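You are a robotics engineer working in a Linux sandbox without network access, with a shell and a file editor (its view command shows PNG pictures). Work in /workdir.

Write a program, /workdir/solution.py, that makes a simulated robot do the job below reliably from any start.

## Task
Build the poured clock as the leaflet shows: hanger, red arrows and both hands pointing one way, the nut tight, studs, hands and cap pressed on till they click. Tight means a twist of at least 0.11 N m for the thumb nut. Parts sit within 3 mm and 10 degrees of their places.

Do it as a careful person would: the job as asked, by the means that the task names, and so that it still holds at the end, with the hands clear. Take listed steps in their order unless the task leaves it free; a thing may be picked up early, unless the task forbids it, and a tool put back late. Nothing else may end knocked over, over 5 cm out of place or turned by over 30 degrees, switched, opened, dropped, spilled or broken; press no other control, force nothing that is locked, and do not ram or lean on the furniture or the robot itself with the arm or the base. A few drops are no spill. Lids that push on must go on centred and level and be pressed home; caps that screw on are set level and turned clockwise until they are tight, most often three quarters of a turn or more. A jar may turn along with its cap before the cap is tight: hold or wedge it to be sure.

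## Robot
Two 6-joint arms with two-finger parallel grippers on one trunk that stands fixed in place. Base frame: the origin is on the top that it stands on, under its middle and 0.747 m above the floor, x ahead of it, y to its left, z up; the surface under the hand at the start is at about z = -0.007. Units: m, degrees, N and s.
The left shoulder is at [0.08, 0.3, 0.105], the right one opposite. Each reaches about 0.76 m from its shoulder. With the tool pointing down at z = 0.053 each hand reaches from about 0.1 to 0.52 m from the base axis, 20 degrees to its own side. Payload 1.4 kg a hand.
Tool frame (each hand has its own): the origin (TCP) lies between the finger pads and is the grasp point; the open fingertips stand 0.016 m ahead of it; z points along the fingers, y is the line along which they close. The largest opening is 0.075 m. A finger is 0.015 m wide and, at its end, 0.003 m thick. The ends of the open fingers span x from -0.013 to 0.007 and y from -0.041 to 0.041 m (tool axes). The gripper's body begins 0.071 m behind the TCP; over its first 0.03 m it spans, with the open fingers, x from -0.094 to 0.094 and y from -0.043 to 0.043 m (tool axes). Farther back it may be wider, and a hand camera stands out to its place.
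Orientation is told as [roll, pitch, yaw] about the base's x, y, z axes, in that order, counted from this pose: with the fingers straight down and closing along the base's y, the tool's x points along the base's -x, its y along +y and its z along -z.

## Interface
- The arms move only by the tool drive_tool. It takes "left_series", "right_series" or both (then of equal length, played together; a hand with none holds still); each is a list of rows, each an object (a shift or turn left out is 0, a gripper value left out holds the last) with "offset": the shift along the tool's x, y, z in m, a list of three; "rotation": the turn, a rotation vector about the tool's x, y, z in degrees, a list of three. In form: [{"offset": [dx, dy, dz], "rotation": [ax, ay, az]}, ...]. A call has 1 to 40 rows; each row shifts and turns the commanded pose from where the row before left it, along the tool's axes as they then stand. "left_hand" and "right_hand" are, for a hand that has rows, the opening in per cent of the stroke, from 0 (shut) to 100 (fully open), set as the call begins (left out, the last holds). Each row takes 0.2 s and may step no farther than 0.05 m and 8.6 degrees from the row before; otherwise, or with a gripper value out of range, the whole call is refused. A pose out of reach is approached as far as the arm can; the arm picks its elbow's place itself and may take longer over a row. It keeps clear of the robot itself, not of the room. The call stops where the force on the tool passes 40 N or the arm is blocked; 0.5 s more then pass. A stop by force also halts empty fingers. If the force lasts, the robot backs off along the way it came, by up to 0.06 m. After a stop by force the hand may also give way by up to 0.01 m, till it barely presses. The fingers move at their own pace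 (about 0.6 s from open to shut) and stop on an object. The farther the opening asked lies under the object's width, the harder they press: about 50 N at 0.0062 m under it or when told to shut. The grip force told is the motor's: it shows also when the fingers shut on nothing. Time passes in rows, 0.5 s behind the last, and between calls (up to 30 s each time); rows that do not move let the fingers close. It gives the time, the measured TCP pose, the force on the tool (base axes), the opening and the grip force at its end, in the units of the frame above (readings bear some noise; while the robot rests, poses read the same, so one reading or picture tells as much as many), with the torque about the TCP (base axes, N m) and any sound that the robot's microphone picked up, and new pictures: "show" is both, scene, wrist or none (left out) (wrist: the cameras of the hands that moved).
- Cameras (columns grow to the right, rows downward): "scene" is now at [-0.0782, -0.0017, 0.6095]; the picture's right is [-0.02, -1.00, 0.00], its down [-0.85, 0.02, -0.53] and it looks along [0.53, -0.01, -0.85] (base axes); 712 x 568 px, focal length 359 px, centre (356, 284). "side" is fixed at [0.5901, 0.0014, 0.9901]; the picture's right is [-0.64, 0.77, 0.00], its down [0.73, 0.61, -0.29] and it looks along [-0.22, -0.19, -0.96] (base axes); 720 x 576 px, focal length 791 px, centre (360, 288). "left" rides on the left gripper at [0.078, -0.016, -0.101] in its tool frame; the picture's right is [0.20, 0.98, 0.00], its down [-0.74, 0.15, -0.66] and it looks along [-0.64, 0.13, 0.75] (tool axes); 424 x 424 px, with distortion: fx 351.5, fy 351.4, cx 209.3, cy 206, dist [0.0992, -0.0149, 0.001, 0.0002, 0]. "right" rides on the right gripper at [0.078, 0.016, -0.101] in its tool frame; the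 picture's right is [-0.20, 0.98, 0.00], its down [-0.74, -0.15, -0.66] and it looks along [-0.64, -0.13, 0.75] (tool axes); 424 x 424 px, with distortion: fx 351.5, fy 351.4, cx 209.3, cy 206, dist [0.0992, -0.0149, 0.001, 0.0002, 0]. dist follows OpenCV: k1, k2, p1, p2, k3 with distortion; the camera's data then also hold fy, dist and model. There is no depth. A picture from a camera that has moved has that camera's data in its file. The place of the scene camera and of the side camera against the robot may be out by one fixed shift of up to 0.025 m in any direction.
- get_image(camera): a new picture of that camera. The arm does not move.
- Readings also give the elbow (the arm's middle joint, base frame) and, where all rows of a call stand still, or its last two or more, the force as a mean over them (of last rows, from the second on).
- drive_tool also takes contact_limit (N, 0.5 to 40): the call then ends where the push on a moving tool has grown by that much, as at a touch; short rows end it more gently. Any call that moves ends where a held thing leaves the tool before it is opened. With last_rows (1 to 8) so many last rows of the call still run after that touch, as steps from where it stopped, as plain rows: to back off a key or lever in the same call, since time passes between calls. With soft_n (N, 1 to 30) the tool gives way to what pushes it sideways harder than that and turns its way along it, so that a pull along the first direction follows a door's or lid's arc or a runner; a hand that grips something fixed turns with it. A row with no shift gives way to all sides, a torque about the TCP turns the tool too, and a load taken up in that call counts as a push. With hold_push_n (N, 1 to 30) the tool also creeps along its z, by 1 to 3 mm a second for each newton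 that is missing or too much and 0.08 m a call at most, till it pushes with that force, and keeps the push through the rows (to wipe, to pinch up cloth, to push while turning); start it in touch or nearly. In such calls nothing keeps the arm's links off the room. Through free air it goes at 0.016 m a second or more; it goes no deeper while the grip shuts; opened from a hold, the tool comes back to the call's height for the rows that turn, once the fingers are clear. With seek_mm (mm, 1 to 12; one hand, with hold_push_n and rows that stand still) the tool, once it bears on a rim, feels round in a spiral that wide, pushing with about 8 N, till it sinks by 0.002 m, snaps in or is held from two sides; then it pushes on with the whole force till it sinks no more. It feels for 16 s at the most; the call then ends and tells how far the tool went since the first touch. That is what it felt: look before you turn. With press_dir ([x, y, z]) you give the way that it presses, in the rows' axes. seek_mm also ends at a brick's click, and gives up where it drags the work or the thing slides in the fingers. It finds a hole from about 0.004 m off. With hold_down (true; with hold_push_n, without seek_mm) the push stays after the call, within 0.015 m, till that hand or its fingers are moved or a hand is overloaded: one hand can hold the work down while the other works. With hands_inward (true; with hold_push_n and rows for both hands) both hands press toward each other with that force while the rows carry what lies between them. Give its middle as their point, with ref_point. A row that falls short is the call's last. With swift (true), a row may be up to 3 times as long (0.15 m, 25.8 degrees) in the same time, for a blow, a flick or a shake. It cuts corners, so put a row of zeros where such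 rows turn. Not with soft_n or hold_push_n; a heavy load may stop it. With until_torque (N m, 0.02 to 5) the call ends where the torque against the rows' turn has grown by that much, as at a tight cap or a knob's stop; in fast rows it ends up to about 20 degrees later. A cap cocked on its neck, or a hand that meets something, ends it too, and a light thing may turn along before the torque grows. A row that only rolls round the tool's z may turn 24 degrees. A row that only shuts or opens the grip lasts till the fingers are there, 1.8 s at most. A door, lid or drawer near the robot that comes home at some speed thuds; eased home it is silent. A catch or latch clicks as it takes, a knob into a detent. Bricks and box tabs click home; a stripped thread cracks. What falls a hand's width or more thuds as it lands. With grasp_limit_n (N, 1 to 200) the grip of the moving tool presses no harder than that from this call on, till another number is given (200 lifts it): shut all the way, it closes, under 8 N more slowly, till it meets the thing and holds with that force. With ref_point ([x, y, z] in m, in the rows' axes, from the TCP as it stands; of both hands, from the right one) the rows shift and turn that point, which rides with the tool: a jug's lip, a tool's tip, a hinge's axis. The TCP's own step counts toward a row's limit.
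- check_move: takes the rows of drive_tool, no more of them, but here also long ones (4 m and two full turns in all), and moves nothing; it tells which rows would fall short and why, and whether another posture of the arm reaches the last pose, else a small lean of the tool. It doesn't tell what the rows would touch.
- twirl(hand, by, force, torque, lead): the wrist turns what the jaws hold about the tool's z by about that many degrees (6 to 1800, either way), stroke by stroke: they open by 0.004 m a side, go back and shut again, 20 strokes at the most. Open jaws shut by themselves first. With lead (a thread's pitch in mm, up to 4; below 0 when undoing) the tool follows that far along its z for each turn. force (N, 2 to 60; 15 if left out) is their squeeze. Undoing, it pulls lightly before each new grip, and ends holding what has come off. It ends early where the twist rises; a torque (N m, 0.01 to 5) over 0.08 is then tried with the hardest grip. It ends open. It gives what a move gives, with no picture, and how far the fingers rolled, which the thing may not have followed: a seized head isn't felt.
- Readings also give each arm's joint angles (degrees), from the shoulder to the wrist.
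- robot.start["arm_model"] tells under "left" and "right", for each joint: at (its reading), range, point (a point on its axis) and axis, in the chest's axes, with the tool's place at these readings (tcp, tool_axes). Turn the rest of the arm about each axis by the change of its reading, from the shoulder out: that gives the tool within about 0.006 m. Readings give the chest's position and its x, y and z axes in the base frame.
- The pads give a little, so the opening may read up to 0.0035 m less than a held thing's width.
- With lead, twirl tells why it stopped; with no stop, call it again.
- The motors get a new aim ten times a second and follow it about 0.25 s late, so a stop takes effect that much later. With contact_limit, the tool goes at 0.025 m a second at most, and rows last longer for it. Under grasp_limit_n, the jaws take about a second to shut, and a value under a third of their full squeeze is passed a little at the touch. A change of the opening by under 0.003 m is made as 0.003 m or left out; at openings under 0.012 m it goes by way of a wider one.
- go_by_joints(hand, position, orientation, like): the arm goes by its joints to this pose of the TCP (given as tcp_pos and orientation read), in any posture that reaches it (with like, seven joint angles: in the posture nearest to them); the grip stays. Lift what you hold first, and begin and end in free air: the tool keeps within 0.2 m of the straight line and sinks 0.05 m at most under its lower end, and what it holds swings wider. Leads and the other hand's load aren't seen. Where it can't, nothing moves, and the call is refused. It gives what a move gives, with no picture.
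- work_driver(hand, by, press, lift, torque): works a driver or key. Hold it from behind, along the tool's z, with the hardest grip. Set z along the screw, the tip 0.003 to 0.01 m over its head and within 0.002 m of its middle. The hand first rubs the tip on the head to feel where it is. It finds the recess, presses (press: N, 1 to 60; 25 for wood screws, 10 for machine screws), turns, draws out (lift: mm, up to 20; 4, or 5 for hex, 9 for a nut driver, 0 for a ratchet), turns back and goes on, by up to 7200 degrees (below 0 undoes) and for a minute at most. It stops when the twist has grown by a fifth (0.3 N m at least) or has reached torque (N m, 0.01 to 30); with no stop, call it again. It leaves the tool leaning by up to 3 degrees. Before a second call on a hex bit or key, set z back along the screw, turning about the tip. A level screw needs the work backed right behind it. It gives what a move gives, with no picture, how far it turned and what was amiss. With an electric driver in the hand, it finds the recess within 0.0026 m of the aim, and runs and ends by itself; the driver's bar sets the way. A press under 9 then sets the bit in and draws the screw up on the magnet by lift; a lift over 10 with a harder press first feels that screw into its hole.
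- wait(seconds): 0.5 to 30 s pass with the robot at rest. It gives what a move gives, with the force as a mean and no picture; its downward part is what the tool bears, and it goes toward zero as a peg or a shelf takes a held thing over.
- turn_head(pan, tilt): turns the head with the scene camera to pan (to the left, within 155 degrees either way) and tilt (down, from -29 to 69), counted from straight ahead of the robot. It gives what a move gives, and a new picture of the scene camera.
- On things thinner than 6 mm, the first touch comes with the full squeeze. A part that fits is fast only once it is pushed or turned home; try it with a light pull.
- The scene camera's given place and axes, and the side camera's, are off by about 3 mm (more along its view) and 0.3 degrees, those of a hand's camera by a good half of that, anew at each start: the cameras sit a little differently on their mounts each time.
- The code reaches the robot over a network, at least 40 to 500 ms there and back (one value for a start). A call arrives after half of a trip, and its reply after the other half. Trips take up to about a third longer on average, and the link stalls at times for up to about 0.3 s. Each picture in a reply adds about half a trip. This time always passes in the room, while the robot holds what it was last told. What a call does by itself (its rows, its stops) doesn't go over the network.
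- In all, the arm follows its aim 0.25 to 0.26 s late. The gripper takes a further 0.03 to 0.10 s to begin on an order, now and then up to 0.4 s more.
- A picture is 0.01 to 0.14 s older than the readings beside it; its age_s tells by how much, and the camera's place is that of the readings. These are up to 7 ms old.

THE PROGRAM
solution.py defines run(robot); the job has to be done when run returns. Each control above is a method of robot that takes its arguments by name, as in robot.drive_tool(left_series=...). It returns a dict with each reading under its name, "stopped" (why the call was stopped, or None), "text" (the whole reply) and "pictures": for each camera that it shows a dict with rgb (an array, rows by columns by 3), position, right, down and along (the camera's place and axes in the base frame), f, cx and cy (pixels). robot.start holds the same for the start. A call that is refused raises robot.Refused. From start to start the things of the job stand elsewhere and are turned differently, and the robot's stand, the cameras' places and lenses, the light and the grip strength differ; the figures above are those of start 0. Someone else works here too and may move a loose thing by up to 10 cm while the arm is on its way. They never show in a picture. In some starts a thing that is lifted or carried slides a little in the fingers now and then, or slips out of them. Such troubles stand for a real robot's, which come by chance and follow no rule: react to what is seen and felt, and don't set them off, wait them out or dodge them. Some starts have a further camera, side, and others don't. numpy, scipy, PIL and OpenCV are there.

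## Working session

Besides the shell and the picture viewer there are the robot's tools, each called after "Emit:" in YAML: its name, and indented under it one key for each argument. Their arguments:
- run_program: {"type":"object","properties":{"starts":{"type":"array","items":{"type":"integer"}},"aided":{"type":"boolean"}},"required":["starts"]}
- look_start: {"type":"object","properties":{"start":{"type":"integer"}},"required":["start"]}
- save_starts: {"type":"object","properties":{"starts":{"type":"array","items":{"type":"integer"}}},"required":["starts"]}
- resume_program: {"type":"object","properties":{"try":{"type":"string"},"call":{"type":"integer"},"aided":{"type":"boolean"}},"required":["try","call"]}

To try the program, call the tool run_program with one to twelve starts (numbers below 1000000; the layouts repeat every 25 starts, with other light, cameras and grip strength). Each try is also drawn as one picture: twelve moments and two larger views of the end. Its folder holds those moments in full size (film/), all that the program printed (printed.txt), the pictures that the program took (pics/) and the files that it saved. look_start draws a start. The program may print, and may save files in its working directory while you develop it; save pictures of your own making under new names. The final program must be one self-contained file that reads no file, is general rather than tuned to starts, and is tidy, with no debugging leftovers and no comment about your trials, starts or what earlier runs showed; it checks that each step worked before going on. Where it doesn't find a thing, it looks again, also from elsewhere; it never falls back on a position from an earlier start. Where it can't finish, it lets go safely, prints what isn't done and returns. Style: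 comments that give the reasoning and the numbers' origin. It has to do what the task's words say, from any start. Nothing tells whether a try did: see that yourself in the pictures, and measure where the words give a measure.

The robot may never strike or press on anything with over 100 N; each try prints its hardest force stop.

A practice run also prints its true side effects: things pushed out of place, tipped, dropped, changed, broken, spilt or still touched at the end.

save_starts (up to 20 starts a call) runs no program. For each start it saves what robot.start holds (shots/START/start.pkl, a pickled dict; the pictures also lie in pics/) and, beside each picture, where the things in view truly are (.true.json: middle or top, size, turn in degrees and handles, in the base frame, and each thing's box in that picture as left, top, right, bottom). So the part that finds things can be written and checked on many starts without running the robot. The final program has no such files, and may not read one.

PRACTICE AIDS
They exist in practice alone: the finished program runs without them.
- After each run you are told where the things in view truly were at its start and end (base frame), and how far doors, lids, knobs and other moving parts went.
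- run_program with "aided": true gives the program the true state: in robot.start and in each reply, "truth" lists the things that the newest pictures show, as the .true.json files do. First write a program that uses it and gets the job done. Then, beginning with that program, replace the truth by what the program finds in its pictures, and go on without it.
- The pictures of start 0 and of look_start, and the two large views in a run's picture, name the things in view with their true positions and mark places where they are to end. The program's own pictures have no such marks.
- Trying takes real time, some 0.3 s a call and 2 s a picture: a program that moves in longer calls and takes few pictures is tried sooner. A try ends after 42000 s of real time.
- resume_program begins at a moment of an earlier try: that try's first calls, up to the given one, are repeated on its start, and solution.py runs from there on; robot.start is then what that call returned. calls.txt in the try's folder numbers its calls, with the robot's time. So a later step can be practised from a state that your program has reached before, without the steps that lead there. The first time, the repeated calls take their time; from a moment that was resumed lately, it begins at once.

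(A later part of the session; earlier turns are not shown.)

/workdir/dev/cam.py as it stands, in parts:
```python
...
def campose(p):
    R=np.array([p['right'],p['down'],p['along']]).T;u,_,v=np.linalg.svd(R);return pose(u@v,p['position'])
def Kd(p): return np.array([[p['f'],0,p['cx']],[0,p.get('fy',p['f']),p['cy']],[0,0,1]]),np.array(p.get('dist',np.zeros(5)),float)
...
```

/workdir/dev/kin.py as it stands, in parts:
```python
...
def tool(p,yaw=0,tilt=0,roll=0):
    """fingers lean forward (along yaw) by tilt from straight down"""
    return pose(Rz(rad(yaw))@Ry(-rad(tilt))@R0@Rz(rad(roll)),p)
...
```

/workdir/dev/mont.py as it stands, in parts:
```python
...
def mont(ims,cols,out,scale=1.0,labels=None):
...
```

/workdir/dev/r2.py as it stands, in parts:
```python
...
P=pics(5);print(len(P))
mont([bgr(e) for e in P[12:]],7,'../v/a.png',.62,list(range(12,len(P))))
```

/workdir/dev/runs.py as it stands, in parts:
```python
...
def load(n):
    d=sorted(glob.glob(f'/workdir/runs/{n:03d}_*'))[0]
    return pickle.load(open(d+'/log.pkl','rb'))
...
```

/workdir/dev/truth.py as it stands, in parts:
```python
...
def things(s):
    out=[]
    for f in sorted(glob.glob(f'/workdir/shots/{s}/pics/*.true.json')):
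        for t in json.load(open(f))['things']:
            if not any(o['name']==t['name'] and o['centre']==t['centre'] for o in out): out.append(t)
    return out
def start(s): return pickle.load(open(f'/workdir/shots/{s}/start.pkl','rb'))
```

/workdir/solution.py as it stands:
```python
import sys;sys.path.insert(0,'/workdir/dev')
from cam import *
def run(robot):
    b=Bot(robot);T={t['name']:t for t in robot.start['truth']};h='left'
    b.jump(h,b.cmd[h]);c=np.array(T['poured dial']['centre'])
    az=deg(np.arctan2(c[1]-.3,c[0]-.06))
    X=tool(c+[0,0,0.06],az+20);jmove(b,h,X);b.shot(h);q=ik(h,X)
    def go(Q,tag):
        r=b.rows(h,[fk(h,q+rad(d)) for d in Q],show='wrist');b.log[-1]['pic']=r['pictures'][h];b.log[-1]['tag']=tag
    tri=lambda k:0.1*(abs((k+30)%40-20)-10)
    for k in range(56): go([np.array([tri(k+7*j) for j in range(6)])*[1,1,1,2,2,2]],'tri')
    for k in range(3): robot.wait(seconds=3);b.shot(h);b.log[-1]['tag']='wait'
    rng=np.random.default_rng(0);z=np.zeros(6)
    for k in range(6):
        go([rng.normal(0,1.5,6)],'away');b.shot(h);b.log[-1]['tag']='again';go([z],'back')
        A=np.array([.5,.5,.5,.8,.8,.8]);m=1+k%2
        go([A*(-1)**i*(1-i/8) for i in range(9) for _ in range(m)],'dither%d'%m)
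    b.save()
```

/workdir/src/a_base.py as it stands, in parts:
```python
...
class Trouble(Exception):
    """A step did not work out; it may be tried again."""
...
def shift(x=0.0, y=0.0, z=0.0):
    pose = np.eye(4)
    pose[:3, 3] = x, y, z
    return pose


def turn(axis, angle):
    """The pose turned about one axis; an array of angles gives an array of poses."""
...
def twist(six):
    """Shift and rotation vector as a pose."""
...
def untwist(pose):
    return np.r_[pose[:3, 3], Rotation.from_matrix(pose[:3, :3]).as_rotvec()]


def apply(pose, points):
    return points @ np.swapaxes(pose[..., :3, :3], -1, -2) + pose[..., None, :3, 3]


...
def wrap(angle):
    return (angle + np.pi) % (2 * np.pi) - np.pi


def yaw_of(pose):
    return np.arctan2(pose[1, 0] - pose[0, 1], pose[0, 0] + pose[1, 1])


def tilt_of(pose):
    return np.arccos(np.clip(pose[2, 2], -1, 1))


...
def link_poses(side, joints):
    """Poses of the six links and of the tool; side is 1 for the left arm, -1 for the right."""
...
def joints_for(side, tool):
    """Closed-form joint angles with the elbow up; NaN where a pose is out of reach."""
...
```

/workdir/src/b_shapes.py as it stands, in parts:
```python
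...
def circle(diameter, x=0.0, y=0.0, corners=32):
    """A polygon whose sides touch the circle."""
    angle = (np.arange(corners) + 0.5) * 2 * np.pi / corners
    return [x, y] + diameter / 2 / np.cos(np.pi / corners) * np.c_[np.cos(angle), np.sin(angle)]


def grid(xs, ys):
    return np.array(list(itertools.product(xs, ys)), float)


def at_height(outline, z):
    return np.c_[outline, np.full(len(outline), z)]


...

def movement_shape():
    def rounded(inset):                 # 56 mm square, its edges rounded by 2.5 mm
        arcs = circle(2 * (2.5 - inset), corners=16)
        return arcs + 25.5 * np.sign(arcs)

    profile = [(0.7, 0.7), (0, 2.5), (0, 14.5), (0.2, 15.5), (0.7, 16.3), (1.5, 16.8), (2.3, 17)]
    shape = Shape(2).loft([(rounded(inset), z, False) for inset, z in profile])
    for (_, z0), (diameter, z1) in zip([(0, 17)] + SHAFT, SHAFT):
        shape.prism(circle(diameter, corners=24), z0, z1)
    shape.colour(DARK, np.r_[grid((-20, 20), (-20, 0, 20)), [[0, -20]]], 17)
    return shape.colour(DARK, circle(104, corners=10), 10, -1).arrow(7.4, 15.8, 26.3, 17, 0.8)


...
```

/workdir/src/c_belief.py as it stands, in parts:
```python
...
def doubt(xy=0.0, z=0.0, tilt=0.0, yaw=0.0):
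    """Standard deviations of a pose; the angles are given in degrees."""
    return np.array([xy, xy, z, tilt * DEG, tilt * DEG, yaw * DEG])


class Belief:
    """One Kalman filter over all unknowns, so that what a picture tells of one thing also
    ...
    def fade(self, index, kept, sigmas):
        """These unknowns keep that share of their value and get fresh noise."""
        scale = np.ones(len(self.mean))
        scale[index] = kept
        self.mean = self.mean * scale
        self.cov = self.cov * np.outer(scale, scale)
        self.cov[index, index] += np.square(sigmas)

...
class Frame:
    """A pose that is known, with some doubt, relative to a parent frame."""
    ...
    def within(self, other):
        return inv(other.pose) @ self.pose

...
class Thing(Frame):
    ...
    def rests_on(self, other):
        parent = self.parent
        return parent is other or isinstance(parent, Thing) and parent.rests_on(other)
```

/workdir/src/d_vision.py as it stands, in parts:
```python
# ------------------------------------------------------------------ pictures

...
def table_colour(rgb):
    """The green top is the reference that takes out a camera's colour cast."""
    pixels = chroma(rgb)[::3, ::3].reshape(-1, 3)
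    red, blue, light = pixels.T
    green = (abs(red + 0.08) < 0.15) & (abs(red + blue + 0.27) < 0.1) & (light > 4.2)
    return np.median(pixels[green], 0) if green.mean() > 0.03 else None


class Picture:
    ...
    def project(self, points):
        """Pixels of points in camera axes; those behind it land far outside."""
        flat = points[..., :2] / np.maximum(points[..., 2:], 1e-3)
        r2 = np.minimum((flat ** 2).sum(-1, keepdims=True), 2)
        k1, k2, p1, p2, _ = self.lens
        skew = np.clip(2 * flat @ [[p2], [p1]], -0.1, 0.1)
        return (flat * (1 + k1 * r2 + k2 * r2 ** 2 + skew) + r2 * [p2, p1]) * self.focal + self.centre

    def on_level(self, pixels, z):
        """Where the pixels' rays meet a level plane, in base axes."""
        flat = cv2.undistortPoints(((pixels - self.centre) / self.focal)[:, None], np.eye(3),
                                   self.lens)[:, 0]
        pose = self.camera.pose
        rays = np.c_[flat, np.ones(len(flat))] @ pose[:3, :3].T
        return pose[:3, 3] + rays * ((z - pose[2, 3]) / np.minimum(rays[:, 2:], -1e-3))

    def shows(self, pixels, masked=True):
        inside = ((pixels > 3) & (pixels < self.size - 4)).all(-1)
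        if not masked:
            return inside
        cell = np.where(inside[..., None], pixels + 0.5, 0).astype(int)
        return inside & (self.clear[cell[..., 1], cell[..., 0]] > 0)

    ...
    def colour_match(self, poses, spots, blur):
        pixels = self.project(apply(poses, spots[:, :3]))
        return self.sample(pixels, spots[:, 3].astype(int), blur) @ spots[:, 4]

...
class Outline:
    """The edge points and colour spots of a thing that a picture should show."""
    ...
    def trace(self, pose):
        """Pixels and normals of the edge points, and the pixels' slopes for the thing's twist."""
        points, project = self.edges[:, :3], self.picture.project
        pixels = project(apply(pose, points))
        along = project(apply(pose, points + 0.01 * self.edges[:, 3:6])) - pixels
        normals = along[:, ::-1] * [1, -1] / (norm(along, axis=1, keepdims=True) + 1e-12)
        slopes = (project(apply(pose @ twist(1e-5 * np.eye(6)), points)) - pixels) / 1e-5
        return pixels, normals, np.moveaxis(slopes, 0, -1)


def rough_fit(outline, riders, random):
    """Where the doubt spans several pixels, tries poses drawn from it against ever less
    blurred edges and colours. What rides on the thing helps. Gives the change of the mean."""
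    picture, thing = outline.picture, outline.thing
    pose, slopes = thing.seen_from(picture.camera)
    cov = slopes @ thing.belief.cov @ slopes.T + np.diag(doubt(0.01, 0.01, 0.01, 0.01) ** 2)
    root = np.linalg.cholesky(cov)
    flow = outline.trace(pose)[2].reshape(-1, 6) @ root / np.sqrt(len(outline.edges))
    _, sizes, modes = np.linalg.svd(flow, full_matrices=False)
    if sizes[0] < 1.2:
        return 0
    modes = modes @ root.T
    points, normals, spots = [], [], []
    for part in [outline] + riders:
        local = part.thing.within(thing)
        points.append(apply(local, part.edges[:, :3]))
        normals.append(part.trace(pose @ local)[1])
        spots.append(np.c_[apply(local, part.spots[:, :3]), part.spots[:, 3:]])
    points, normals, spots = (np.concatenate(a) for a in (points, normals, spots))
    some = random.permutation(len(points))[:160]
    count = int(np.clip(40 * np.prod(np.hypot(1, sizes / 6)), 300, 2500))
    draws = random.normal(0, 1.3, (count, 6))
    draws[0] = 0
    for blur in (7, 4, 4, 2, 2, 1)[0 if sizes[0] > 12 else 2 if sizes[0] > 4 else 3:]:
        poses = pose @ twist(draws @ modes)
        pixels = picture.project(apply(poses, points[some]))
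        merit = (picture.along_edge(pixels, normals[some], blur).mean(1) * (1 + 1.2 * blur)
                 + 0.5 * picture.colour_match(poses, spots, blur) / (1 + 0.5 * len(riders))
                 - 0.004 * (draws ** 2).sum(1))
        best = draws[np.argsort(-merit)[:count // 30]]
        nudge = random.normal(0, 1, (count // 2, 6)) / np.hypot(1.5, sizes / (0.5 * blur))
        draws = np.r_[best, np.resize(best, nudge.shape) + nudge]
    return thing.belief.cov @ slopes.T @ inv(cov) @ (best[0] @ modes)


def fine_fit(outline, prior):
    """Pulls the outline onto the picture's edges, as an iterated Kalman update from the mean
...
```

View /workdir/v/a.png

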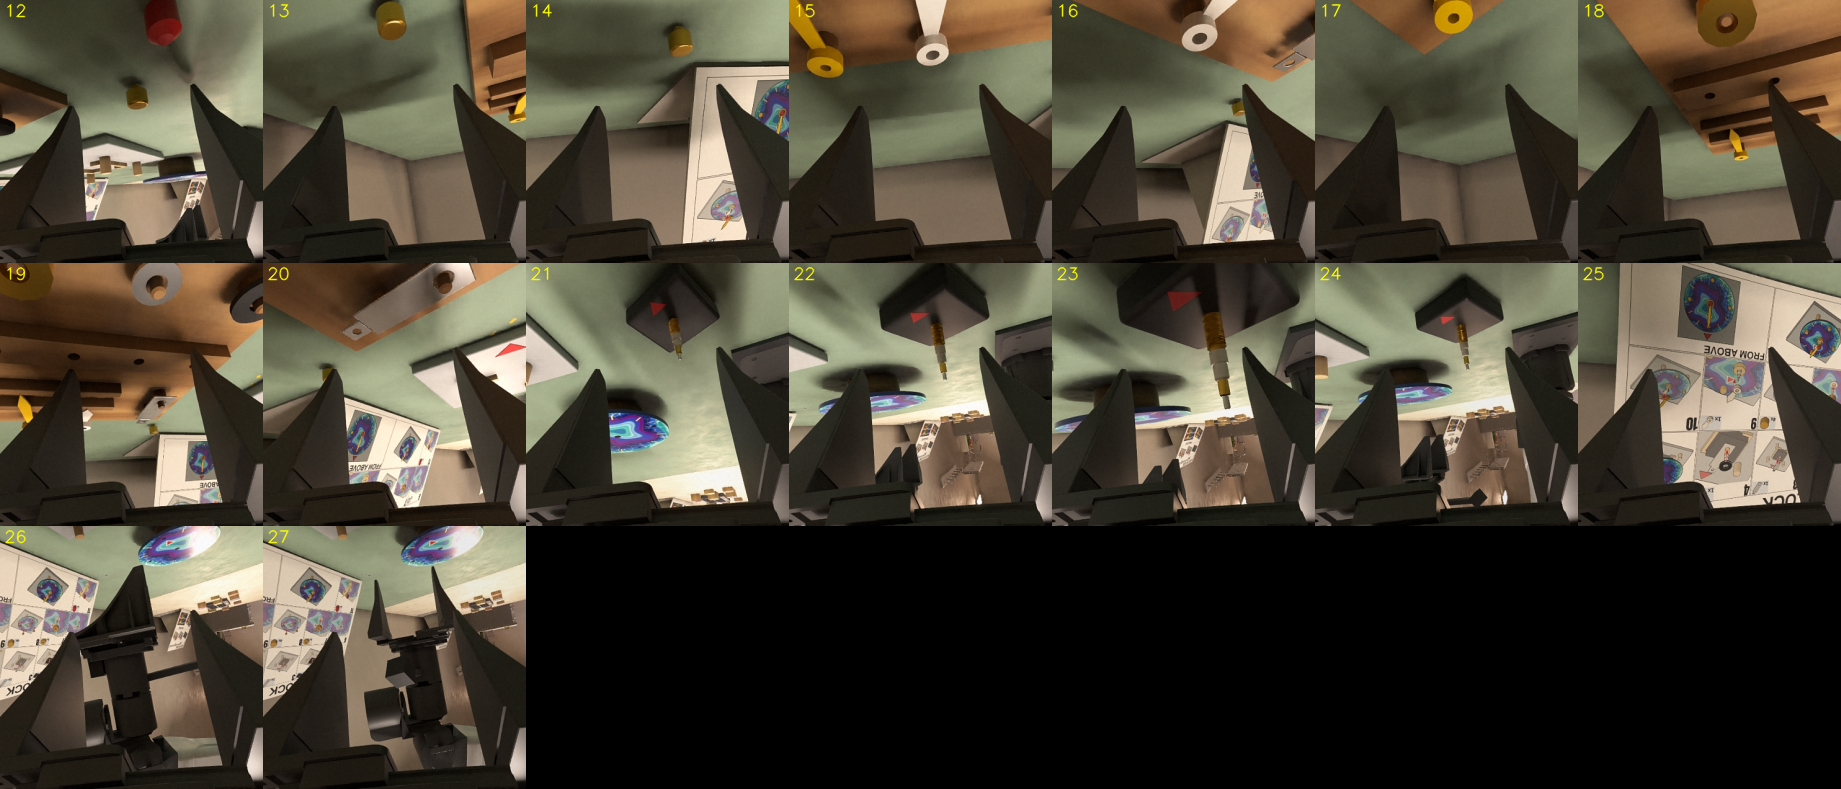

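```bash
cd /workdir/src
cat > e_arm.py <<'E'
# ------------------------------------------------------------------ one arm

# Rough mass (kg) and centre of links 2 to 6; they only give the pattern of the joints' sag.
MASSES = [(1.4, (0, 0, 132)), (1.0, (-30, 0, 122)), (0.45, (-40, 0, 37)), (0.4, (0, 0, 0)),
          (0.7, (5, 0, 75))]
# How far a joint may be from its reading: a fixed offset, sag per N m, two terms that vary
# with its angle, and play, which is new after each move.
JOINT_DOUBT = DEG * np.array([[2.5] * 6, [0, 0.15, 0.5, 0.7, 0.7, 0.7], [0.6] * 6, [0.6] * 6])
PLAY = DEG * np.array([0.18, 0.12, 0.15, 0.18, 0.15, 0.15])
# Sections of a finger: z, far x, inner and outer y from its pad. The near x is always 7.
FINGER = np.array([[14.5, -4, 0, 3], [-13, -28, 0.8, 7.5], [-45, -58, 3, 21], [-72, -84, 8, 27]])


def finger_points(opening):
    points = []
    for z in (14.5, 10, 5, -1, -8, -16, -25, -35, -45):
        far, inner, outer = (np.interp(-z, -FINGER[:, 0], FINGER[:, k]) for k in (1, 2, 3))
        ys = np.outer([-1, 1], opening / 2 + np.array([inner, outer])).ravel()
        points.append(at_height(grid(np.linspace(far, 7, 3 if z > 0 else 5), ys), z))
    return np.concatenate(points)


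def body_points(opening):
    """The gripper behind its fingers: racks that slide out with them, motor and camera."""
    half = max(43, opening / 2 + 28)
    return np.r_[at_height(grid(np.linspace(-72, 7, 5), (-opening / 2 - 25, opening / 2 + 25)), -60),
                 at_height(grid(np.linspace(-93, 6, 6), np.linspace(-half, half, 5)), -71),
                 at_height(grid((-93, -44, 6), (-half, half)), -88),
                 np.concatenate([at_height(circle(62, -44, 0, 8), z) for z in (-115, -150, -195)]),
                 np.array(list(itertools.product((64, 82, 100), (-32, 0, 32), (-124, -90)))),
                 at_height(grid((10, 30, 50), (-10, 10)), -95)]


def arm_points(side, joints):
    """Points round the wrist's motors and the forearm, in base axes."""
    links = link_poses(side, joints)
    wrist = np.array(list(itertools.product((-105, -35, 35), (-40, 40), (-35, 40, 105))))
    forearm = np.array(list(itertools.product((-85, -30), (-30, 30), (60, 140, 220))))
    return np.concatenate([apply(links[3], wrist), apply(links[2], forearm)], -2)


class Arm:
    """Drives one arm by true poses, and is the frame of its tool."""

    def __init__(self, robot, belief, name):
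        self.robot, self.belief, self.name = robot, belief, name
        self.side = side = 1 if name == "left" else -1
        self.terms = belief.add(JOINT_DOUBT.ravel()).reshape(JOINT_DOUBT.shape)
        self.play = belief.add(PLAY)
        self.foot = belief.add([3, 3, 2])
        mount = shift(78, -16 * side, -101)
        mount[:3, :3] = Rotation.from_matrix(np.transpose([
            [0.203 * side, 0.979, 0], [-0.739, 0.153 * side, -0.656],
            [-0.6426, 0.133 * side, 0.7545]])).as_matrix()
        self.camera = Frame(belief, self, mount @ shift(z=-1.1), doubt(1, 2.1, 0.16, 0.16))
        self.held = None
        self.joints = np.zeros(6)
        self.read(robot.start)
        self.command = self.reading

    def read(self, reply):
        self.reading = shift(*np.multiply(reply[self.name + "_tcp_pos"], 1000))
        self.reading[:3, :3] = Rotation.from_euler(
            "xyz", reply[self.name + "_orientation"], degrees=True).as_matrix() @ DOWN[:3, :3]
        self.opening = 1000 * reply[self.name + "_opening"]
        joints = joints_for(self.side, self.reading)
        kept = np.exp(-abs(joints - self.joints) / (0.6 * DEG) - 0.05)
        self.belief.fade(self.play, kept, PLAY * np.sqrt(1 - kept ** 2))
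        self.joints, self.pattern, self.known = joints, self.patterns(joints), {}

    def patterns(self, joints):
        """What the terms of JOINT_DOUBT are multiplied by in a posture."""
        links = link_poses(self.side, joints)
        torque, mass, moment = np.zeros(joints.shape), 0, 0
        for k in range(5, 0, -1):
            mass += MASSES[k - 1][0]
            moment = moment + MASSES[k - 1][0] * (links[k] @ [*MASSES[k - 1][1], 1])[..., :3]
            lever = (moment - mass * links[k][..., :3, 3]) / 1000
            torque[..., k] = (np.cross(lever, [0, 0, -9.81]) * links[k][..., :3, LINKS[k][1]]).sum(-1)
        swing = joints - DEG * np.array([0, 20, 90, 60, 0, 0])      # from a usual posture
        return np.stack([np.ones(joints.shape), torque, np.sin(swing), 1 - np.cos(swing)], -2)

    def state(self):
        mean = self.belief.mean
        joints = self.joints + (self.pattern * mean[self.terms]).sum(0) + mean[self.play]
        key = len(mean), *joints, *mean[self.foot]
        if key not in self.known:
            links = shift(*mean[self.foot]) @ link_poses(self.side, joints)
            axes = np.array([link[:3, axis] for link, (_, axis) in zip(links, LINKS)])
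            screws = np.c_[np.cross(links[:6, :3, 3], axes), axes].T
            slopes = np.zeros((6, len(mean)))
            slopes[:, self.terms] = screws[:, None] * self.pattern
            slopes[:, self.play] = screws
            slopes[:3, self.foot] = np.eye(3)
            self.known = {key: (links[6], slopes)}
        return tuple(part.copy() for part in self.known[key])

    @property
    def pose(self):
        return self.state()[0]

    def joints_at(self, tool):
        """The joint readings at which the tool truly has this pose."""
        true = joints = joints_for(self.side, shift(*-self.belief.mean[self.foot]) @ tool)
        for _ in range(2):
            joints = true - (self.patterns(joints) * self.belief.mean[self.terms]).sum(-2)
        return joints

    def tool_at(self, joints):
        joints = joints + (self.patterns(joints) * self.belief.mean[self.terms]).sum(-2)
        return shift(*self.belief.mean[self.foot]) @ link_poses(self.side, joints)[6]

    def reading_at(self, tool):
        return link_poses(self.side, self.joints_at(tool))[6]

    def drive(self, commands, opening=None, **options):
        """Sends the commanded poses, one to a row. The robot's command carries over from
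        call to call, so it is kept here too."""
        if not np.isfinite(commands).all():
            raise Trouble(f"a pose is out of the {self.name} arm's reach")
        if opening is not None:
            options[self.name + "_hand"] = float(np.clip(100 * opening / STROKE, 0, 100))
        for first in range(0, len(commands), 40):
            rows = []
            for command in commands[first:first + 40]:
                step, self.command = untwist(inv(self.command) @ command), command
                rows.append({"offset": (step[:3] / 1000).tolist(),
                             "rotation": (step[3:] / DEG).tolist()})
            reply = self.robot.drive_tool(**{self.name + "_series": rows}, **options)
            self.read(reply)
            log_move(self, len(rows), options, reply)  #dev
            if reply["stopped"]:
                self.command = self.reading
                break
        return reply


def between(start, end, step=20.0, turn_step=7 * DEG):
    """Poses along the straight way from one pose to another, without the first."""
    way = end[:3, 3] - start[:3, 3]
    swing = untwist(inv(start) @ end) * [0, 0, 0, 1, 1, 1]
    count = int(np.ceil(max(norm(way) / step, norm(swing) / turn_step, 1e-9)))
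    return np.array([shift(*way * k / count) @ start @ twist(swing * k / count)
                     for k in range(1, count + 1)])
E
cat > f_world.py <<'E'
# ------------------------------------------------------------------ the table and what is on it

MAP_ORIGIN, MAP_CELL, MAP_SIZE = np.array([-350, -950]), 2.0, (700, 950)
MARGINS = (1.2, 6, 16)          # round obstacles: for fingers, for the arm, and for comfort


class World:
    """Keeps track of the things by the cameras."""

    def __init__(self, robot):
        self.robot = robot
        self.belief = belief = Belief()
        self.random = np.random.default_rng(0)
        self.arms = [Arm(robot, belief, name) for name in ("left", "right")]
        self.table = Frame(belief, None, shift(z=-5), doubt(z=4))
        # The head camera is out by one shift of up to 25 mm, and sits loosely on its mount.
        self.head = Frame(belief, Frame(belief, None, np.eye(4), doubt(10, 10)), np.eye(4),
                          doubt(2, 4, 0.25, 0.25))
        self.things = []
        self.walls = np.zeros((0, 3))
        self.reference = {}

    def new(self, name):
        self.things.append(Thing(self.belief, name))
        return self.things[-1]

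    def placed(self):
        return {thing: thing.pose for thing in self.things
                if thing.rests_on(self.table) or isinstance(thing.parent, Arm)}

    def picture(self, arm=None, data=None):
        """A picture of an arm's camera or of the head's, with the robot masked out."""
        name = arm.name if arm else "scene"
        data = data or self.robot.get_image(camera=name)["pictures"][name]
        seen = self.reference.setdefault(name, [])
        if (colour := table_colour(data["rgb"])) is not None:
            seen.append(colour)
        reference = np.median(seen, 0) if seen else np.array([-0.08, -0.18, 4.8])
        if arm:
            picture = Picture(data, arm.camera, reference)
            picture.clear[345:] = 0             # the gripper's body fills these rows
            hulls = [apply(inv(arm.camera.within(arm)), np.array(
                [(x, side * (arm.opening / 2 + y), z) for z, far, inner, outer in FINGER
                 for x in (far - 1, 8) for y in (inner - 1, outer + 1)])) for side in (-1, 1)]
        else:
            self.head.local = shift(*np.multiply(data["position"], 1000))
            self.head.local[:3, :3] = Rotation.from_matrix(np.transpose(
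                [data["right"], data["down"], data["along"]])).as_matrix()
            picture = Picture(data, self.head, reference)
            hulls = [apply(inv(self.head.pose), hull) for each in self.arms
                     for hull in self.arm_hulls(each)]
        for hull in hulls:
            pixels = np.clip(picture.project(hull), -3000, 3000).round().astype(np.int32)
            cv2.fillConvexPoly(picture.clear, cv2.convexHull(pixels), 0)
        return picture

    @staticmethod
    def arm_hulls(arm):
        links = link_poses(arm.side, joints_for(arm.side, arm.pose))
        half = max(43, arm.opening / 2 + 28)
        boxes = [(0, (-35, 50), (-40, 40), (-90, 30)), (1, (-30, 30), (-35, 35), (0, 295)),
                 (2, (-85, -30), (-30, 30), (-10, 260)), (3, (-100, 35), (-38, 38), (-30, 105)),
                 (6, (-75, -13), (-31, 31), (-195, -85)), (6, (-90, 7), (-half, half), (-88, -50))]
        return [apply(links[k], np.array(list(itertools.product(*spans)))) for k, *spans in boxes]

    def fit(self, picture, thing, keep=True):
        """Fits one thing near where it is believed to be. Gives how well it fits, or 0 if it
        is not seen there; the belief changes only with a good fit."""
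        belief, masked = self.belief, not isinstance(thing.parent, Arm)
        mean, cov, blockers = belief.mean, belief.cov, self.placed()
        outline = Outline(picture, thing, blockers, masked)
        if len(outline.edges) < 16:
            return 0
        riders = (Outline(picture, other, blockers) for other in blockers if other.rests_on(thing))
        change = rough_fit(outline, riders, self.random)
        if np.any(change):
            belief.mean = mean + change
            outline = Outline(picture, thing, self.placed(), masked)
        merit = 0
        if len(outline.edges) >= 16:
            share = fine_fit(outline, mean)
            colour = outline.colour_share()
            # Clutter puts an edge under a fifth of the points by chance, and under more of few.
            if share > 0.3 + 1.5 / np.sqrt(len(outline.edges)) and colour > 0.2:
                merit = share + colour
            log_fit(picture, outline, share, colour, merit, mean, cov)  #dev
        if not (merit and keep):
            belief.mean, belief.cov = mean, cov
        return merit

    def observe(self, picture):
        """Fits everything in the picture, the biggest first. Gives the things it saw."""
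        log_picture(self, picture)  #dev
        blockers = self.placed()
        sizes = {thing: len(Outline(picture, thing, blockers,
                                    not isinstance(thing.parent, Arm)).edges)
                 for thing in blockers if thing.name != "leaflet" or picture.camera is self.head}
        return {thing for thing in sorted(sizes, key=sizes.get, reverse=True)
                if sizes[thing] >= 16 and self.fit(picture, thing)}

    def guesses(self, picture, thing, z):
        """Upright poses at the height z whose colours suit the picture, the best first."""
        spots = np.concatenate([
            np.c_[apply(part.within(thing), part.shape.spots[:, :3]),
                  part.shape.spots[:, 3:] * [1, 1 if part is thing else 0.25]]
            for part in self.things if part is thing or part.rests_on(thing)])
        size = norm(thing.shape.corners[:, :2], axis=1).max()
        view = inv(picture.camera.pose)
        scale = picture.focal[0] / (picture.camera.pose[2, 3] - z) / 1.3      # pixels a mm
        stride = int(np.clip(size * scale / 5, 2, 16))
        blur = 1 if stride < 3 else 2 if stride < 8 else 4
        places = picture.on_level(grid(*(np.arange(4, n - 4, stride) for n in picture.size)), z)
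        places = twist(np.pad(places[norm(places, axis=1) < 1100], [(0, 0), (0, 3)]))
        turns = turn(Z, np.arange(0, 360, 5) * DEG)
        merit = np.max([picture.colour_match(view @ places @ each, spots, blur)
                        for each in turns[::9]], 0)
        poses = places[np.argsort(-merit)[:60]] @ turns[:, None]
        for step in (0.12, 0.05, 0.02, 0):          # each turn finds its own best place
            merit = picture.colour_match(view @ poses, spots, blur if step > 0.03 else 1)
            best = poses[np.arange(len(turns)), merit.argmax(1)]
            nudges = grid(range(-2, 3), range(-2, 3)) * step * min(size, 100)
            poses = twist(np.pad(nudges, [(0, 0), (0, 4)])) @ best[:, None]
        merit = merit.max(1)
        peaks = np.flatnonzero(merit >= np.max([np.roll(merit, k) for k in range(-4, 5)], 0))
        return [best[k] for k in peaks[np.argsort(-merit[peaks])][:4] if merit[k] > 0.25]

    def try_poses(self, picture, thing, choices):
        """Keeps the (parent, local pose, doubt) that fits the picture best, if any does."""
        before = thing.parent, thing.local, self.belief.mean, self.belief.cov
        best, result = 0, before
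        for choice in choices:
            self.belief.mean, self.belief.cov = before[2:]
            thing.put(*choice)
            if (merit := self.fit(picture, thing)) > best:
                best, result = merit, (*choice[:2], self.belief.mean, self.belief.cov)
        thing.parent, thing.local, self.belief.mean, self.belief.cov = result
        return best

    def find(self, picture, thing):
        """Looks all over the picture for a thing that stands on the table or on the puck."""
        log_picture(self, picture)  #dev
        floor = self.table.pose
        z = floor[2, 3] + (35.2 if thing.name == "dial" else 0)
        sigmas = doubt(12, 2, 1, 4) if thing.name == "leaflet" else doubt(6, 0.1, 0.1, 4)
        return self.try_poses(picture, thing, [(self.table, inv(floor) @ pose, sigmas)
                                               for pose in self.guesses(picture, thing, z)])
E
python - <<'E'
import re
s=open('d_vision.py').read()
s=s.replace("""    for part in [outline] + riders:
        local""","""    parts = [outline] + [rider for rider in riders if len(rider.edges)]
    for part in parts:
        local""").replace("0.5 * picture.colour_match(poses, spots, blur) / (1 + 0.5 * len(riders))","picture.colour_match(poses, spots, blur) / (1 + len(parts))")
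s=s.replace("""        return pixels, normals, np.moveaxis(slopes, 0, -1)
""","""        return pixels, normals, np.moveaxis(slopes, 0, -1)

    def colour_share(self):
        \"\"\"How well the spots in view have their colours; a half if there are none.\"\"\"
        pose = self.thing.within(self.picture.camera)
        spots = self.spots[self.picture.shows(self.picture.project(apply(pose, self.spots[:, :3])))]
        return ((self.picture.colour_match(pose, spots, 0) + 0.05)
                / (np.maximum(spots[:, 4], 0).sum() + 0.1))
""")
open('d_vision.py','w').write(s)
E
cd ../dev; cat > build.py <<'E'
"""python dev/build.py [final] [main file]  ->  solution.py ; always writes dev/prog.py (importable dev build)"""
import glob,sys,re
src='\n\n'.join(open(f).read() for f in sorted(glob.glob('/workdir/src/*.py')))
open('/workdir/dev/prog.py','w').write(src+'\n\n'+open('/workdir/dev/hooks.py').read())
if 'final' in sys.argv:
    open('/workdir/solution.py','w').write(''.join(l for l in src.splitlines(True) if not l.rstrip().endswith('#dev')))
elif len(sys.argv)>1:
    extra=open('/workdir/dev/'+sys.argv[1]).read() if sys.argv[1].endswith('.py') else ''
    open('/workdir/dev/live.py','w').write(open('/workdir/dev/prog.py').read()+'\n'+extra)
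    open('/workdir/solution.py','w').write("import sys,importlib.util as u\ndef run(robot):\n    s=u.spec_from_file_location('prog','/workdir/dev/live.py');m=u.module_from_spec(s);sys.modules['prog']=m;s.loader.exec_module(m);m.dev_run(robot)\n")
E
cat > hooks.py <<'E'
# ---- dev hooks
import pickle,os,time,json,traceback,sys
np.set_printoptions(suppress=True,linewidth=200,precision=2)
cv2.setNumThreads(1)
class DEV: out=None;save=False;npic=0;last=None;ov=None;truth={};robot=None;line='';t0=time.time()
def log(*a):
    flush_picture()
    if DEV.out: print(*a,file=DEV.out,flush=True)
def flush_picture():
    if DEV.line and DEV.out: print(f'   p{DEV.npic}:'+DEV.line,file=DEV.out,flush=True)
    if DEV.line and DEV.save and DEV.ov is not None: cv2.imwrite(f'ov/{DEV.npic:03d}.jpg',DEV.ov,[cv2.IMWRITE_JPEG_QUALITY,88])
    DEV.line=''
def log_picture(world,picture):
    if picture is DEV.last: return
    flush_picture();DEV.last=picture;DEV.npic+=1;DEV.line=' '
    DEV.ov=cv2.resize(picture.rgb[...,::-1],None,fx=2,fy=2,interpolation=cv2.INTER_CUBIC)
    if DEV.save:
        os.makedirs('ov',exist_ok=True);arm=[a for a in world.arms if a.camera is picture.camera]
        pickle.dump((world,arm[0] if arm else None,DEV.robot.data[id(picture.rgb)]),open(f'ov/{DEV.npic:03d}.pkl','wb'))
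def log_fit(picture,outline,share,colour,merit,mean,cov):
    t=outline.thing;d=t.belief.mean-mean;s=np.sqrt(np.diag(cov))+1e-9;m=np.sqrt(abs((d/s)@np.linalg.solve(cov/np.outer(s,s)+1e-9*np.eye(len(d)),d/s)))
    DEV.line+=f" {t.name[:4]}{'' if merit else '!'}({len(outline.edges)} {share:.2f} {colour:.1f} m{m:.1f})"
    if DEV.ov is not None and picture is DEV.last:
        for u in outline.trace(t.within(picture.camera))[0]:
            if abs(u).max()<2000: cv2.circle(DEV.ov,tuple(np.round(((u+.5)*2-.5)*16).astype(int)),13,(0,255,0) if merit else (255,0,255),-1,cv2.LINE_AA,4)
def extras(r): return {k:v for k,v in r.items() if not k.startswith(('left_','right_','chest','head')) and k not in('stopped','text','time','truth','pictures')}
def log_move(arm,n,options,r):
    o={k:v for k,v in options.items() if k!='show'}
    log(f"  c{DEV.robot.n} {arm.name[0]} {n}r at",arm.pose[:3,3].round(1),'lag',(arm.command[:3,3]-arm.reading[:3,3]).round(1),'F',np.array(r[arm.name+'_ft_force']).round(0),f'op {arm.opening:.1f}',o or '',r['stopped'] or '',extras(r) or '')
class Proxy:
    def __init__(s,r): s.r=r;s.start=r.start;s.Refused=r.Refused;s.n=0;s.data={};s.note(r.start)
    def __reduce__(s): return (the_robot,())
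    def note(s,r):
        for p in (r.get('pictures') or {}).values(): s.data[id(p['rgb'])]=p
        while len(s.data)>12: s.data.pop(next(iter(s.data)))
        if r.get('truth'): DEV.truth=r['truth']
    def __getattr__(s,k):
        f=getattr(s.r,k)
        def g(**a):
            s.n+=1;r=f(**a);s.note(r);return r
        return g
def the_robot(): return DEV.robot
def log_truth(*things):
    for t in things:
        c=[o for o in DEV.truth if o['name'].endswith(t.name)]
        if c:
            p=apply(t.pose,(t.shape.corners.min(0)+t.shape.corners.max(0))[None]/2)[0];o=min(c,key=lambda o:norm(np.array(o['centre'])*1e3-p))
            log('   TRUE',t.name,np.array(o['centre'])*1e3,'z',np.array(o['foot_top_z'])*1e3,'yaw',o['yaw'],'tilt',o.get('tilt'),'| est',p.round(1),f'yaw {yaw_of(t.pose)/DEG:.1f} tilt {tilt_of(t.pose)/DEG:.1f}')
def checkpoint(job,tag):
    log(f'== {tag} call {DEV.robot.n} real {time.time()-DEV.t0:.0f}s cpu {time.process_time():.0f}s')
    os.makedirs('ck',exist_ok=True);pickle.dump((job,DEV.npic),open(f'ck/{DEV.robot.n}.pkl','wb'))
def dev_run(robot):
    DEV.robot=Proxy(robot);DEV.out=open('log.txt','w');DEV.save=True;job=None
    if robot.start.get('time',1)>0.5:
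        tr,n=open('/workdir/dev/resume.txt').read().split();DEV.robot.n=int(n);job,DEV.npic=pickle.load(open(f'/workdir/runs/{tr}/ck/{n}.pkl','rb'))
        for t in job.things: t.shape=SHAPES[t.name]
    try: main(DEV.robot,job)
    except Exception: log(traceback.format_exc());print(traceback.format_exc()[-900:])
    log('end',DEV.robot.n,'calls',DEV.npic,'pictures',f'real {time.time()-DEV.t0:.0f}s cpu {time.process_time():.0f}s')
def main(robot,job):
    (job or Job(robot)).build()
E
cat > t_head.py <<'E'
from prog import *;from truth import things,start;from mont import mont
class R: pass
ims=[]
for s in eval(sys.argv[1]):
    r=R();r.start=start(s);w=World(r);t0=time.time();p=w.picture(None,r.start['pictures']['scene']);T=things(s);o=f'{s:2d}'
    for n in('holder','board','dial','movement','leaflet'):
        t=w.new(n)
        if n=='board':
            for k,(x,y,a) in ON_BOARD.items(): w.new(k).put(t,shift(x,y,18)@turn(Z,a),doubt(.5,.1,.2,1))
        m=w.find(p,t)
        c=[u for u in T if u['name'].endswith(n)][0]
        if m:
            e=apply(t.pose,(t.shape.corners.min(0)+t.shape.corners.max(0))[None]/2)[0]-np.array(c['centre'])*1e3
            o+=f" | {n[:3]} {m:.2f} {e[0]:4.0f} {e[1]:4.0f} {wrap(yaw_of(t.pose)-c['yaw']*DEG)/DEG:4.0f}"
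        else: o+=f' | {n[:3]} ----               '
    print(o,f'{time.time()-t0:.1f}s');ims.append(DEV.ov)
    if len(sys.argv)>2: print(DEV.line)
if len(ims)<7: mont(ims,3,'../v/a.png',.45 if len(ims)>2 else .7)
E
export OMP_NUM_THREADS=1; python build.py; python t_head.py "range(25)"
```

```text
 0 | hol 1.87   18   19   -0 | boa 1.89   18   17    0 | dia 1.87   15   17   -0 | mov 1.96   15   16    0 | lea 1.47   28   20    2 2.5s
 1 | hol 1.95    9    9    0 | boa 1.91    6    6   -1 | dia ----                | mov 1.87    6    9   -1 | lea 1.69   15    8    2 2.5sTraceback (most recent call last):
  File "/workdir/dev/t_head.py", line 11, in <module>
    c=[u for u in T if u['name'].endswith(n)][0]
      ~~~~~~~~~~~~~~~~~~~~~~~~~~~~~~~~~~~~~~~^^^
IndexError: list index out of range
```

```bash
cd /workdir/dev; export OMP_NUM_THREADS=1; sed -i "s/c=\[u for u in T if u\['name'\].endswith(n)\]\[0\]/c=([u for u in T if u['name'].endswith(n)]+[dict(centre=[0,0,0],yaw=0)])[0]/" t_head.py; python t_head.py "range(2,40)"
```

```text
 2 | hol ----                | boa ----                | dia 1.50   13   -1    1 | mov 0.85 -289 -133  -39 | lea ----                2.5s
 3 | hol 1.91    1    1   -0 | boa 1.77    2    0   -0 | dia 1.79    2    4   -0 | mov 1.61   -1    5   -0 | lea 1.42  -12    5   -1 2.5s
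 4 | hol 1.90   -2    3    0 | boa 1.75  637 -431  -44 | dia 1.85   -3    2    0 | mov 1.81   -2   -0    0 | lea 1.44    3    6    2 2.2s
 5 | hol 1.93   -1    9    0 | boa 1.90   -2    5    0 | dia 1.46   -4    9   91 | mov 1.67   -5    6    0 | lea 1.57  608   38  -93 3.4s
 6 | hol 1.94   12   -8   -0 | boa 1.86   11   -9   -0 | dia 1.46   12   -7  -31 | mov 1.87   10   -8    0 | lea 1.53  668 -255  -93 2.6s
 7 | hol 1.88   24   -9    0 | boa 1.91   22  -10   -0 | dia 1.55   22   -8   90 | mov 1.76   20   -9   -0 | lea 1.47   33  -11    3 2.5s
 8 | hol 1.89    2    4    0 | boa 1.89    2    1    0 | dia 1.33   -1    7   57 | mov 1.85   -3    2    0 | lea 1.55    9    2    2 3.6s
 9 | hol 1.95   15   -5   -0 | boa 1.77   19   -4  180 | dia 1.64   18   -6    2 | mov 1.92   19   -6   -0 | lea ----                2.5s
10 | hol 1.91   16   11    0 | boa 1.88   13    8   -1 | dia 1.38   12   13  155 | mov ----                | lea 1.70   16    9   -0 3.6s
11 | hol 1.89    8   -2   -0 | boa 1.88    7   -3   -1 | dia 1.41    9   -2  149 | mov 1.90    6   -4   -0 | lea 1.56   15   -5    2 2.3s
12 | hol 1.95   11    8   -0 | boa 1.89   10    7   -0 | dia 1.30   10    8    4 | mov 1.91    8    6    0 | lea 1.57  663  -53 -103 2.5s
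13 | hol 1.95   13   -1    0 | boa 1.85   13   -4    0 | dia 1.52   10   -1   90 | mov 1.52   10   -4   -0 | lea 1.50  676    9  -91 3.8s
14 | hol 1.95   13   -3   -0 | boa 1.90   11   -6   -0 | dia 1.74   12   -3   -0 | mov 1.70    9   -4    0 | lea 1.53  602   75  -88 2.7s
15 | hol 1.76    6  -10   -0 | boa 1.00  -32   -6   47 | dia 1.55    4   -9    3 | mov 1.64    4  -14   -1 | lea 1.34    5  -11   -0 2.4s
16 | hol 1.89    2   12    0 | boa 1.90    2    8   -0 | dia 1.37    2   10  -60 | mov 1.94    0    8   -1 | lea 1.77    4    7   -1 2.4s
17 | hol 1.92   13   10   -0 | boa 1.83  759  173   -2 | dia 1.68   12    8    3 | mov 1.86   15    8   -1 | lea ----                2.4s
18 | hol 1.92   10   18   -0 | boa 1.90    7   14   -0 | dia 1.46    8   18  119 | mov 1.87    5   17   -0 | lea 1.59  674  111  -86 2.4s
19 | hol 1.96   10  -11    0 | boa 1.90    7  -14   -1 | dia 1.57   10  -12    3 | mov 1.86    7  -16   -1 | lea 1.60  572   92  -86 2.6s
20 | hol 1.79   20   -7   -0 | boa 1.76  641 -447  -44 | dia 1.89   20   -5    0 | mov 1.94   17   -7   -0 | lea 1.49   27    3   -0 2.4s
21 | hol 1.90   19   16   -0 | boa 1.90   19   12    0 | dia 1.44   17   16   89 | mov 1.90   16    9   -1 | lea 1.47   27   14   -3 3.5s
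22 | hol 1.83    4    8    0 | boa 1.80    4    9   -0 | dia 1.78    4   10   -0 | mov 1.91    4    9   -1 | lea 1.45  628 -112  -50 3.2s
23 | hol 1.95   18   -2   -0 | boa 1.90   15   -7    0 | dia 1.47   17   -3   90 | mov 1.95   13   -7   -1 | lea 1.53   23   -7    2 3.3s
24 | hol 1.95    9    1    0 | boa 1.89    7   -0    0 | dia 1.54    8    0    3 | mov 1.89    5   -0   -0 | lea 1.52   15   -0   -2 2.6s
25 | hol 1.72    4    5   -1 | boa 1.92    0    1   -0 | dia 1.54    1    4  -90 | mov 1.88   -1    3    0 | lea 1.51  595   11  -87 3.7s
26 | hol 1.94    1  -10    0 | boa 1.90    1  -12   -0 | dia 1.15   -7  -23  143 | mov 1.90    4   -7   -0 | lea 1.50   -2  -12   -1 2.8s
27 | hol 1.92    4  -13    0 | boa 1.91    4  -15   -0 | dia 1.45    3  -15   90 | mov 1.84    2  -16    1 | lea 1.71  667  111  -84 2.6s
28 | hol 1.93    0   -8    0 | boa 1.74    0   -6    0 | dia 1.86   -3   -5    0 | mov 1.66   -5   -6    1 | lea 1.38  -11   -3    1 2.4s
29 | hol 1.86   12    3    0 | boa 1.74  653 -432  -44 | dia 1.88    9    4    0 | mov 1.80   11    0    0 | lea 1.38   18    7    2 2.5s
30 | hol 1.92    8   17    0 | boa 1.91    7   13    0 | dia 1.51    5   17  179 | mov 1.73    4   13    1 | lea 1.51   15   17   -1 3.9s
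31 | hol 1.88   13   10   -0 | boa 1.82   13   10    0 | dia 1.51   14   11   90 | mov 1.83   11    9    0 | lea 1.55  671 -237  -92 2.8s
32 | hol 1.95   19    1   -0 | boa 1.90   15   -2   -0 | dia 1.50   17    2   90 | mov 1.85   14    1   -0 | lea 1.34  679  109  -92 3.2s
33 | hol 1.92   10   13   -0 | boa 1.89    9    8    0 | dia 1.27   10   17  118 | mov 1.89    6   12   -0 | lea 1.40   17   10    3 2.6s
34 | hol 1.89    3   -1   -0 | boa 1.71  660  129    5 | dia 1.57    4   -1    6 | mov 1.83    5   -2   -0 | lea 1.13 -564  -65  176 3.8s
35 | hol 1.95   13   -2    1 | boa 1.88   11   -4   -0 | dia 1.34    7   -2 -144 | mov ----                | lea 1.64   14   -4   -0 2.4s
36 | hol 1.95   -6    7    0 | boa 1.88   -6    2   -0 | dia 1.49   -8    7   90 | mov 1.86  -10    5    1 | lea 1.42  606  -30  -85 2.5s
37 | hol 1.94   18  -10    0 | boa 1.91   17  -13    0 | dia 1.45   15  -10    2 | mov 1.91   12  -14    0 | lea 1.56  668  -71 -103 2.4s
38 | hol 1.89   14    4   -0 | boa 1.80  622 -423  -48 | dia 1.82   12    5    0 | mov 1.88   11    3   -0 | lea 1.38  703  -40  -46 2.1s
39 | hol 1.86   18    9   -0 | boa 1.89   17    8    0 | dia 1.54   17    9  -90 | mov 1.90   15    7   -0 | lea 1.52  708   96  -88 2.2s
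```

```bash
cd /workdir/dev; export OMP_NUM_THREADS=1; cat > t_cls.py <<'E'
from prog import *;from truth import things,start;from mont import mont
PAL=np.array([(0,110,0),(200,200,200),(70,70,70),(170,255,255),(0,90,170),(0,220,255),(0,0,255),(255,60,0)],np.float32)
def clsim(p): L=p.layers[0][...,:8];return (L@PAL/np.maximum(L.sum(2,keepdims=True),1)).astype(np.uint8)
if __name__=='__main__':
  class R: pass
  ims=[];cr=[]
  for s in (2,7,15):
    r=R();r.start=start(s);w=World(r);p=w.picture(None,r.start['pictures']['scene']);print(w.reference);ims+=[p.rgb[:430,:,::-1],clsim(p)[:430]]
  for s in (1,5,7,8,10,26):
    r=R();r.start=start(s);w=World(r);p=w.picture(None,r.start['pictures']['scene']);c=[u for u in things(s) if u['name'].endswith('dial')][0]
    u=p.project(apply(inv(w.head.pose),np.array([c['centre']])*1e3))[0];cr.append(cv2.resize(np.vstack([cv2.getRectSubPix(i,(110,86),tuple(u)) for i in(p.rgb[...,::-1].copy(),clsim(p))]),(356,556),interpolation=cv2.INTER_NEAREST))
  mont(ims[::2]+ims[1::2]+[np.hstack(cr[k:k+2]) for k in(0,2,4)],3,'../v/a.png',.7)
E
python t_cls.py
```

```text
{'scene': []}
{'scene': [array([-0.08, -0.2 ,  4.82], dtype=float32)]}
{'scene': [array([-0.1 , -0.14,  5.17], dtype=float32)]}
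```

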